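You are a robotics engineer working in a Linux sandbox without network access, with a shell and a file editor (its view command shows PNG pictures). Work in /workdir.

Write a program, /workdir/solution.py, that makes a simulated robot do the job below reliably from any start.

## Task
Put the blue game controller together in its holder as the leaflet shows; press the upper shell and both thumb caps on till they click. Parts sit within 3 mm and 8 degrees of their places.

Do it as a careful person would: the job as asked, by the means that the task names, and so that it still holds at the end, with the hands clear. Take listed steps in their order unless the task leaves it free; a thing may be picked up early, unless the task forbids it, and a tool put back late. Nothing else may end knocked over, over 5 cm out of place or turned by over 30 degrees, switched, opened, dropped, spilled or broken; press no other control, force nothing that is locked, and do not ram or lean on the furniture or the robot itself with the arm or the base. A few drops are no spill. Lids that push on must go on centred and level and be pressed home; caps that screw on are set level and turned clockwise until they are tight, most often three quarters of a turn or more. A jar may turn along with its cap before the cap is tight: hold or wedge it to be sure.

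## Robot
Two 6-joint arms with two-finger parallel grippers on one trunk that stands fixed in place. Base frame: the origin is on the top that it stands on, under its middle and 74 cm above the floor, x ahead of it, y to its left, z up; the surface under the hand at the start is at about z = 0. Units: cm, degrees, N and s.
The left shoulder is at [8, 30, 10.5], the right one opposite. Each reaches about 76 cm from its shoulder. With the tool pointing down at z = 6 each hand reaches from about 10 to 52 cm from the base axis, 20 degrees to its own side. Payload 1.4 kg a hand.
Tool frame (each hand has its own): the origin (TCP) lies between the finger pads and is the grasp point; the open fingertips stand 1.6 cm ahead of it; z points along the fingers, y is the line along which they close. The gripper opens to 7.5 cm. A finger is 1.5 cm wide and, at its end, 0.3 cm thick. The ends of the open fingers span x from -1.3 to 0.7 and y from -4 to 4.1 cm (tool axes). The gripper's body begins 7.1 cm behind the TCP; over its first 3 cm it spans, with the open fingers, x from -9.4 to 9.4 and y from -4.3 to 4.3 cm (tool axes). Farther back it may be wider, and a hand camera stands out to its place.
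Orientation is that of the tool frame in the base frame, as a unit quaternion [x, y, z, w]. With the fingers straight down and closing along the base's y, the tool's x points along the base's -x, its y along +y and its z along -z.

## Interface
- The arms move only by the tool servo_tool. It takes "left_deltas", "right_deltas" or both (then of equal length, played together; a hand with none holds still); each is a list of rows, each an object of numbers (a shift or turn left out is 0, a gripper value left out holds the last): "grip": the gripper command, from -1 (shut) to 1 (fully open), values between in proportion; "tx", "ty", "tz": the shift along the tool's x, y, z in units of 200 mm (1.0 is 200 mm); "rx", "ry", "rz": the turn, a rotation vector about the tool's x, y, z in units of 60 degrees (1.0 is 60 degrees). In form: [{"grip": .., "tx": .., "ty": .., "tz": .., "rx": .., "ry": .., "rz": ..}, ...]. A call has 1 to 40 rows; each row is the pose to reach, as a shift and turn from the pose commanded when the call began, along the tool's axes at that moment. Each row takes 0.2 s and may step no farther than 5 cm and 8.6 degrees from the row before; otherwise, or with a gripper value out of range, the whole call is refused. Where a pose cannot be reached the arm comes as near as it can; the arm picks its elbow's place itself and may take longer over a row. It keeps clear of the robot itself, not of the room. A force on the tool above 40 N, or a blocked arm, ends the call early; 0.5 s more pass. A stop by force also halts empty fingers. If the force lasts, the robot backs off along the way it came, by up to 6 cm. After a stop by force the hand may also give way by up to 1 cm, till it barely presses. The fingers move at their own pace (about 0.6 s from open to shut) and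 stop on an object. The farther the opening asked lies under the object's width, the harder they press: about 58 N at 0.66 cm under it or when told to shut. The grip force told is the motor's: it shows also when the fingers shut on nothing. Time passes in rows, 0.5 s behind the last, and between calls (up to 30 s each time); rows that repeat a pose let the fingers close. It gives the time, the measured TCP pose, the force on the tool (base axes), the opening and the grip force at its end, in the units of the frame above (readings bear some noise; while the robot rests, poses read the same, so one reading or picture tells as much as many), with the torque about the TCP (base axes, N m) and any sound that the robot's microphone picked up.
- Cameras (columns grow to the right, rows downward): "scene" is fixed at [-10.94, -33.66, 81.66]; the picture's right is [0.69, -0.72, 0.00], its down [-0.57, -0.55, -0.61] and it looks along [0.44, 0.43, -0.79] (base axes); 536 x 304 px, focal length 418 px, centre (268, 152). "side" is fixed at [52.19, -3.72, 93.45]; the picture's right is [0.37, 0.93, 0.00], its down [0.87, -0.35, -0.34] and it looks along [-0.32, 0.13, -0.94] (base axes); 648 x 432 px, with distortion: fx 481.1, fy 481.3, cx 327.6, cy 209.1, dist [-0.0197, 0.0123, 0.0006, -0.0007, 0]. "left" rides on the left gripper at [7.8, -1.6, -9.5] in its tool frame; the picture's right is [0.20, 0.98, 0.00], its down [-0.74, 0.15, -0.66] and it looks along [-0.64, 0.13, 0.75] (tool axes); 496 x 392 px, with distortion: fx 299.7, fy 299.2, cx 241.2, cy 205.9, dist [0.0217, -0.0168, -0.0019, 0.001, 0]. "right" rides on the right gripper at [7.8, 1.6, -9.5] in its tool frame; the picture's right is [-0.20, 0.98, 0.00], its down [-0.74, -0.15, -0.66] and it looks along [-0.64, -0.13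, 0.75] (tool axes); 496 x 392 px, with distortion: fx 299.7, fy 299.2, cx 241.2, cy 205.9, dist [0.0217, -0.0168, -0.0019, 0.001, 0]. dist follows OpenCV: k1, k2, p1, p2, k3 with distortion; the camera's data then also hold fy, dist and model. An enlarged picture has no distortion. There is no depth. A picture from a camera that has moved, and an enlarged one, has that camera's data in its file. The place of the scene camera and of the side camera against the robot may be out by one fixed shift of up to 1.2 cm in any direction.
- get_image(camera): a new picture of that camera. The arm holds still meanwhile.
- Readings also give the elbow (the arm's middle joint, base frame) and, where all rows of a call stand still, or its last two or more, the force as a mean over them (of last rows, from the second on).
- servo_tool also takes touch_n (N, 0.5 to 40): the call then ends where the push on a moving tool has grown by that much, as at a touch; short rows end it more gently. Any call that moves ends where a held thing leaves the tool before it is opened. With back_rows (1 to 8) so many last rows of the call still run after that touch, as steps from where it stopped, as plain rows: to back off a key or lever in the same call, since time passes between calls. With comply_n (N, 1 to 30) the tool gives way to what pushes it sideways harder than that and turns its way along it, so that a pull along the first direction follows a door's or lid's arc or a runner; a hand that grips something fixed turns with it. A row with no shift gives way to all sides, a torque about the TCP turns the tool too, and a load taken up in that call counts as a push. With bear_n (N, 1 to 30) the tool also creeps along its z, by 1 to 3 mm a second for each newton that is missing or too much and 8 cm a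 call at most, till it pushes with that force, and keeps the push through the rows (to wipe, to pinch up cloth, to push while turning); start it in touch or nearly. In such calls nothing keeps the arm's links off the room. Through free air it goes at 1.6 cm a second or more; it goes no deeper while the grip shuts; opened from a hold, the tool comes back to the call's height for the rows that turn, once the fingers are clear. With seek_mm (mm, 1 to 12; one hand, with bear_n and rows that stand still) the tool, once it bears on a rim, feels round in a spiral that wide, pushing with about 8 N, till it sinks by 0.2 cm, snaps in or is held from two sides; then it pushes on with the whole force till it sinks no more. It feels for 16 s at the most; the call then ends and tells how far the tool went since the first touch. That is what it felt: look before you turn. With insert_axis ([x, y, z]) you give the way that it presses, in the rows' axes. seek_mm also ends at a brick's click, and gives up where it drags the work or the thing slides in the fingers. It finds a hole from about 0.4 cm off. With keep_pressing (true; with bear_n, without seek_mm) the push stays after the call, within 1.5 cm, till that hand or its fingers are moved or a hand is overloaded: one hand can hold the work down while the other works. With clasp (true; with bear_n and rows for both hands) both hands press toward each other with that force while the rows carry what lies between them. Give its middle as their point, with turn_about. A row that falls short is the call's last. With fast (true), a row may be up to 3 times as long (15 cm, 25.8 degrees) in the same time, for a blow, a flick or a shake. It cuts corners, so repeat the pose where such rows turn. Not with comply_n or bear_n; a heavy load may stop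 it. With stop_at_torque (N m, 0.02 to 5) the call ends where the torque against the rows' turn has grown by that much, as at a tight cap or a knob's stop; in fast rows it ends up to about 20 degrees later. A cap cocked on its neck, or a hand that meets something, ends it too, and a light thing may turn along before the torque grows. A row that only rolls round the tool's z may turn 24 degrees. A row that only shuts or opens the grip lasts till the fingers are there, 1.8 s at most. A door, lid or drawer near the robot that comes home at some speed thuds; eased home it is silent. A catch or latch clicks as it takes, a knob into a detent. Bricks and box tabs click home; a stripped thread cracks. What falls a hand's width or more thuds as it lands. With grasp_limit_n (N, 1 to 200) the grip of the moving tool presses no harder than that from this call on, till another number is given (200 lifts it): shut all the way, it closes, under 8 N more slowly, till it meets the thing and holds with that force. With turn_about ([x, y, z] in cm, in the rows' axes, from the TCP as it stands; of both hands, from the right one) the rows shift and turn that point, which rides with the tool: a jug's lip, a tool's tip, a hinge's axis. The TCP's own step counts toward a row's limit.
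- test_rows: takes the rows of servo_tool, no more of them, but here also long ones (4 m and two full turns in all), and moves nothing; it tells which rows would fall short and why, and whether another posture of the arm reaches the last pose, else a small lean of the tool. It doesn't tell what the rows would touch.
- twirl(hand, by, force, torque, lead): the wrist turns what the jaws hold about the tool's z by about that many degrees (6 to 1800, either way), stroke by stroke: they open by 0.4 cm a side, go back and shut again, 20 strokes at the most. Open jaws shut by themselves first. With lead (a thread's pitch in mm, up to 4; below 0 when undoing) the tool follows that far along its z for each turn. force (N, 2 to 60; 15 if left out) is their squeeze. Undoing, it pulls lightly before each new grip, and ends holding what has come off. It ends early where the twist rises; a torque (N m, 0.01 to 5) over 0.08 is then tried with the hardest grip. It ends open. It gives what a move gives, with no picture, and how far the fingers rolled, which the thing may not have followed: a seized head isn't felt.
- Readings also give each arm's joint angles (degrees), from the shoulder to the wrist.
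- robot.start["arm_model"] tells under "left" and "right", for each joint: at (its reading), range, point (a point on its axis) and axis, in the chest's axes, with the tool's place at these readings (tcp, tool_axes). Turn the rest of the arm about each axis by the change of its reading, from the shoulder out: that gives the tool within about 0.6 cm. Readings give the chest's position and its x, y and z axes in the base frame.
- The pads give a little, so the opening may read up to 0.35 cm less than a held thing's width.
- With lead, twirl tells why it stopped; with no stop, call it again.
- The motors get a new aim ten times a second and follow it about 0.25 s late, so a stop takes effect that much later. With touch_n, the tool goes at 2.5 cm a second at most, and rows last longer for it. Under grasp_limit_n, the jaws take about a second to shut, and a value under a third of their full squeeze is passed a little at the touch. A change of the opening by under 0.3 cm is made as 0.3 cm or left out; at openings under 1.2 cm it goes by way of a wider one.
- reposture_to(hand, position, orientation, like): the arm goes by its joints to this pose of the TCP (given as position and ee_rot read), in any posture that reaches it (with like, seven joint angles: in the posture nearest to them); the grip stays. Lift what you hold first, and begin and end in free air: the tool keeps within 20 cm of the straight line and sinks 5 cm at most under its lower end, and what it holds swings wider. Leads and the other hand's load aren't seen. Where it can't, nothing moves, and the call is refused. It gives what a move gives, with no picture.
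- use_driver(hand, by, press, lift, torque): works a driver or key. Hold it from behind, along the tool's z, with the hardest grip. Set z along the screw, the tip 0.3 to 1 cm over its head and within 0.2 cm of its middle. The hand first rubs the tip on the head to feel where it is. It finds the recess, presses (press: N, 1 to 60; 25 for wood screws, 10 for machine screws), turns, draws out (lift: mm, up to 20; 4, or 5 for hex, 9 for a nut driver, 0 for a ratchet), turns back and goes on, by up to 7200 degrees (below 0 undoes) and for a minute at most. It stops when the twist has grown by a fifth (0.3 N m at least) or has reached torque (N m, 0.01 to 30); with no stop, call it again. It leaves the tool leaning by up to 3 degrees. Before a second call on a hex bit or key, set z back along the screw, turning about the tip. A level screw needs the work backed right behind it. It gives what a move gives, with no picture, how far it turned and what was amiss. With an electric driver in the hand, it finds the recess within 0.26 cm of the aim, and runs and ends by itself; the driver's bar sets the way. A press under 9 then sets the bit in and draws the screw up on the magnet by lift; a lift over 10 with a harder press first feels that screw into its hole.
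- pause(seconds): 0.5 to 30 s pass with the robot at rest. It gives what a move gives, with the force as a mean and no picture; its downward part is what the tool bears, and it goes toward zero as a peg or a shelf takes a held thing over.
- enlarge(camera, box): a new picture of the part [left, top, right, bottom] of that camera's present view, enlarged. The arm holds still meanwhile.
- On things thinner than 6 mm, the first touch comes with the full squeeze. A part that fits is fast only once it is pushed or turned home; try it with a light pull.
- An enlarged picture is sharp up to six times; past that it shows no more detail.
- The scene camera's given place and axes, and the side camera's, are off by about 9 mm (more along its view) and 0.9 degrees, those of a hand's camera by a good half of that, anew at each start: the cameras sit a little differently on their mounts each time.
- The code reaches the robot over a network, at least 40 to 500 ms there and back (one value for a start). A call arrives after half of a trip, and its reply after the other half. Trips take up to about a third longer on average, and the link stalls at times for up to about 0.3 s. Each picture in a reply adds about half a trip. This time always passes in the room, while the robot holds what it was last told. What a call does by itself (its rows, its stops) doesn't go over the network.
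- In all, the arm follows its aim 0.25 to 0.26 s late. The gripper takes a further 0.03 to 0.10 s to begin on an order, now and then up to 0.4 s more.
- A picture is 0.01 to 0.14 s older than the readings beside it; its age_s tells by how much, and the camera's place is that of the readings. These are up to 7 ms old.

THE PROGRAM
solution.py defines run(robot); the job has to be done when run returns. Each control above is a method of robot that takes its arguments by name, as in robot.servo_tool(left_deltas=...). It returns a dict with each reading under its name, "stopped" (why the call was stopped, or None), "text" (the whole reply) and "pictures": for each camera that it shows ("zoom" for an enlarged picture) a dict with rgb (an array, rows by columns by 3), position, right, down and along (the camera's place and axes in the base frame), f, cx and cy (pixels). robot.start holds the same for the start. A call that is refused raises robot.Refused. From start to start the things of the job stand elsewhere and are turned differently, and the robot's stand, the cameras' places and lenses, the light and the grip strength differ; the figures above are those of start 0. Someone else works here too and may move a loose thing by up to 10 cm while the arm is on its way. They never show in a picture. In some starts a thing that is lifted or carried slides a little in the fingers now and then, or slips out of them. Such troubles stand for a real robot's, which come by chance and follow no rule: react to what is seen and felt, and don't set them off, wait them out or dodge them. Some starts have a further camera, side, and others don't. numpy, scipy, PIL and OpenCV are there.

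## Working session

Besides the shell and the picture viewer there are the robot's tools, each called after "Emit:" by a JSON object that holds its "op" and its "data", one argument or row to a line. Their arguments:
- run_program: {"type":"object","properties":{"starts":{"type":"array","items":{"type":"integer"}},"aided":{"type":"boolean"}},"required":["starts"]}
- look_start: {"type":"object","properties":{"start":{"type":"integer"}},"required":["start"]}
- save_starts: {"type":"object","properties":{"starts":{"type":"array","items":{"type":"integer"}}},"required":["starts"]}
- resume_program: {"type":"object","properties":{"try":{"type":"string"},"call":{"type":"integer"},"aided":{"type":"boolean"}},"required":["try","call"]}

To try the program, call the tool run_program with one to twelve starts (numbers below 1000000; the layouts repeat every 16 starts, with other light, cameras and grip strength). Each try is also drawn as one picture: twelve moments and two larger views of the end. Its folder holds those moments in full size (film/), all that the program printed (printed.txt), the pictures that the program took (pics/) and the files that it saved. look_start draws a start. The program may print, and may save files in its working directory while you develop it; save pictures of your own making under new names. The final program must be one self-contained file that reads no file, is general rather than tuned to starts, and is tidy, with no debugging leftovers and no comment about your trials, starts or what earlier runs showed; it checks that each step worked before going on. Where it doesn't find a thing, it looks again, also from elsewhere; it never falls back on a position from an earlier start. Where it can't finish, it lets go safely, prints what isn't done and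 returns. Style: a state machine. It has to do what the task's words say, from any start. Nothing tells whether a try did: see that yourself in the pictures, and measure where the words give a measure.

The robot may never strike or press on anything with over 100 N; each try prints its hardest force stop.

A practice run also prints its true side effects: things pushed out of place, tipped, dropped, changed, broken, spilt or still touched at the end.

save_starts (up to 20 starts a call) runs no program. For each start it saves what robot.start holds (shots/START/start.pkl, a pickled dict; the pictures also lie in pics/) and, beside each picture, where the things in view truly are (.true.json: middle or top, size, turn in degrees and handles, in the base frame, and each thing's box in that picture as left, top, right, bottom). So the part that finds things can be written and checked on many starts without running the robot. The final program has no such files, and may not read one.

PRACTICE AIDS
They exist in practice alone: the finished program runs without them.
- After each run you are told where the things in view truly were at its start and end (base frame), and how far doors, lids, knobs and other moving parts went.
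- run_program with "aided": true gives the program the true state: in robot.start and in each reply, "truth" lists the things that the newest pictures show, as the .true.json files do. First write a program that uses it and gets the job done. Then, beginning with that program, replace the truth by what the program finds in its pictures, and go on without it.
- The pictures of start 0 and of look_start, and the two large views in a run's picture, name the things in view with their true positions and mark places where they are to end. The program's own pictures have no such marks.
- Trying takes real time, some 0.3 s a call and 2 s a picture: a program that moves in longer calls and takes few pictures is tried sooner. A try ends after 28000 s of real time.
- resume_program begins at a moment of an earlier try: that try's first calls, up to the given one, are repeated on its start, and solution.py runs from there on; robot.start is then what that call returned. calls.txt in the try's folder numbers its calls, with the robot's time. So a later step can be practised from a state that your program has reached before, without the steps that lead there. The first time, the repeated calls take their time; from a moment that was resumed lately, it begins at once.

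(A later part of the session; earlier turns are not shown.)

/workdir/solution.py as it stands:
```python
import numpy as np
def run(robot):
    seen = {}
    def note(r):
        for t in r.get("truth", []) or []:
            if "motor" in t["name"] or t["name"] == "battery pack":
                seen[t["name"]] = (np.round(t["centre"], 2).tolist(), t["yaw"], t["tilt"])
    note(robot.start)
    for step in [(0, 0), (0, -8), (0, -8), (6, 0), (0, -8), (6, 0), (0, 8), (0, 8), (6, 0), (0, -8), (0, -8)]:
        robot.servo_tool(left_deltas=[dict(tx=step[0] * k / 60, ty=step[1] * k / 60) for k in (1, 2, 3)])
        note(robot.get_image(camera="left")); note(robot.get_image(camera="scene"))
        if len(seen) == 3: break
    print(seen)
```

```bash
cd /workdir && cp dev/final_087.py solution.py && md5sum solution.py && python3 -m py_compile solution.py && echo compiled
echo "--- file access / truth / debugging:"; grep -nE "open\(|np\.load|pickle|imread|imwrite|\.save|truth|TODO|debug|start [0-9]+|trial" solution.py | cut -c1-160
echo "--- imports:"; grep -nE "^(import|from) " solution.py
echo "--- prints:"; grep -n "print(" solution.py | cut -c1-160
echo "--- head:"; sed -n 1,25p solution.py
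echo "--- tail:"; tail -30 solution.py
echo "--- sounds in run 087:"; ls runs/087_start204; head -3 runs/087_start204/calls.txt
```

```text
6349b230d827b39d049597a16109d119  solution.py
compiled
--- file access / truth / debugging:
735:    def anchor(self, seen, truth):
737:        self.lens.pose = truth @ inv(seen.pose) @ self.lens.pose
783:    def anchor(self, seen, truth):
784:        self.error = self.swing(self.read).T @ step_between(self.read, truth @ inv(seen.pose) @ self.pose)
--- imports:
8:import contextlib
9:import itertools
11:import cv2
12:import numpy as np
13:from scipy import ndimage
14:from scipy.linalg import block_diag
15:from scipy.spatial import ConvexHull
16:from scipy.spatial.distance import cdist
17:from scipy.spatial.transform import Rotation
--- prints:
1768:                print(f"{self.part.name}: {setback}")
1783:        print("the holder isn't in sight")
1790:            print("the hand camera doesn't show the holder")
2050:            print(f"{move.part.name}: slipped out of the fingers")
2069:        print("not done:", ", ".join(part.name for part in self.bench.parts if part.name not in self.bench.built))
2076:        print("the controller is assembled")
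--- head:
"""Assemble the blue game controller in its holder.

Every part is known as a small coloured mesh.  The hand cameras fit these meshes to the
edges in their pictures, which tells where a part lies, how it sits in the fingers and
where its seat is.  A state machine fetches, seats and checks one part after the other.
Units: cm, degrees, N.  Poses are 4x4 matrices.
"""
import contextlib
import itertools

import cv2
import numpy as np
from scipy import ndimage
from scipy.linalg import block_diag
from scipy.spatial import ConvexHull
from scipy.spatial.distance import cdist
from scipy.spatial.transform import Rotation


# ---------------------------------------------------------------- poses

def pose(position=(0, 0, 0), rotation=None):
    T = np.eye(4)
    T[:3, 3] = position
    if rotation is not None:
--- tail:
        fit = close_fit(views, mesh, expected, slack, others)
        if fit.score < 0.5:
            swings = [pose(pivot, turn(hand.pose[:3, 1] * angle)) @ pose(-pivot) for angle in range(-30, 31, 5)]
            swung = [swing @ expected for swing in swings]
            slid = close_fit(views, mesh, best_fit(views[0], mesh, swung, 1.0, slack, others).pose, slack, others)
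            if slid.score > max(fit.score + 0.08, 0.45) and slid.score * slid.count > fit.score * fit.count:
                fit, shift = slid, np.maximum(shift, 0.12)
        if fit.score < 0.2:
            return None
        along_sight = reckoned(apply(fit.pose, pinch), views[0].pose[:3, 3], pivot, shift, part.depth_doubt)
        self.grip = inv(hand.pose) @ along_sight @ fit.pose
        return fit

    def measure(self, afresh=False):
        """Fit the held part and its guides in the same pictures.  Gives the step from its seat to the part."""
        bench, hand, part = self.bench, self.hand, self.part
        self.check_hold()
        views = [hand.look(), hand.look(apply(hand.pose @ self.grip, part.focus), part.field)]
        held = self.fit_held(views[::-1] if part.broad else views[1:], [(bench.assembly()[0], bench.holder)])
        if held is None:
            raise Setback("it doesn't show between the fingers")
        if tilt_of(self.move.grasp @ self.grip) > 11 or held.score < 0.33:
            raise Setback("it has shifted in the fingers")
        if not self.anchor_at_guides(part, views, (self.held_mesh(), held.pose), afresh):
            raise Setback("the holder doesn't show as it should")
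        return step_between(self.seat(part), hand.pose @ self.grip)


def run(robot):
    Job(robot).run()
--- sounds in run 087:
calls.txt
film
film.png
pics
printed.txt
solution.py
1 0.2 s get_image
2 0.4 s enlarge
3 1.0 s get_image
```

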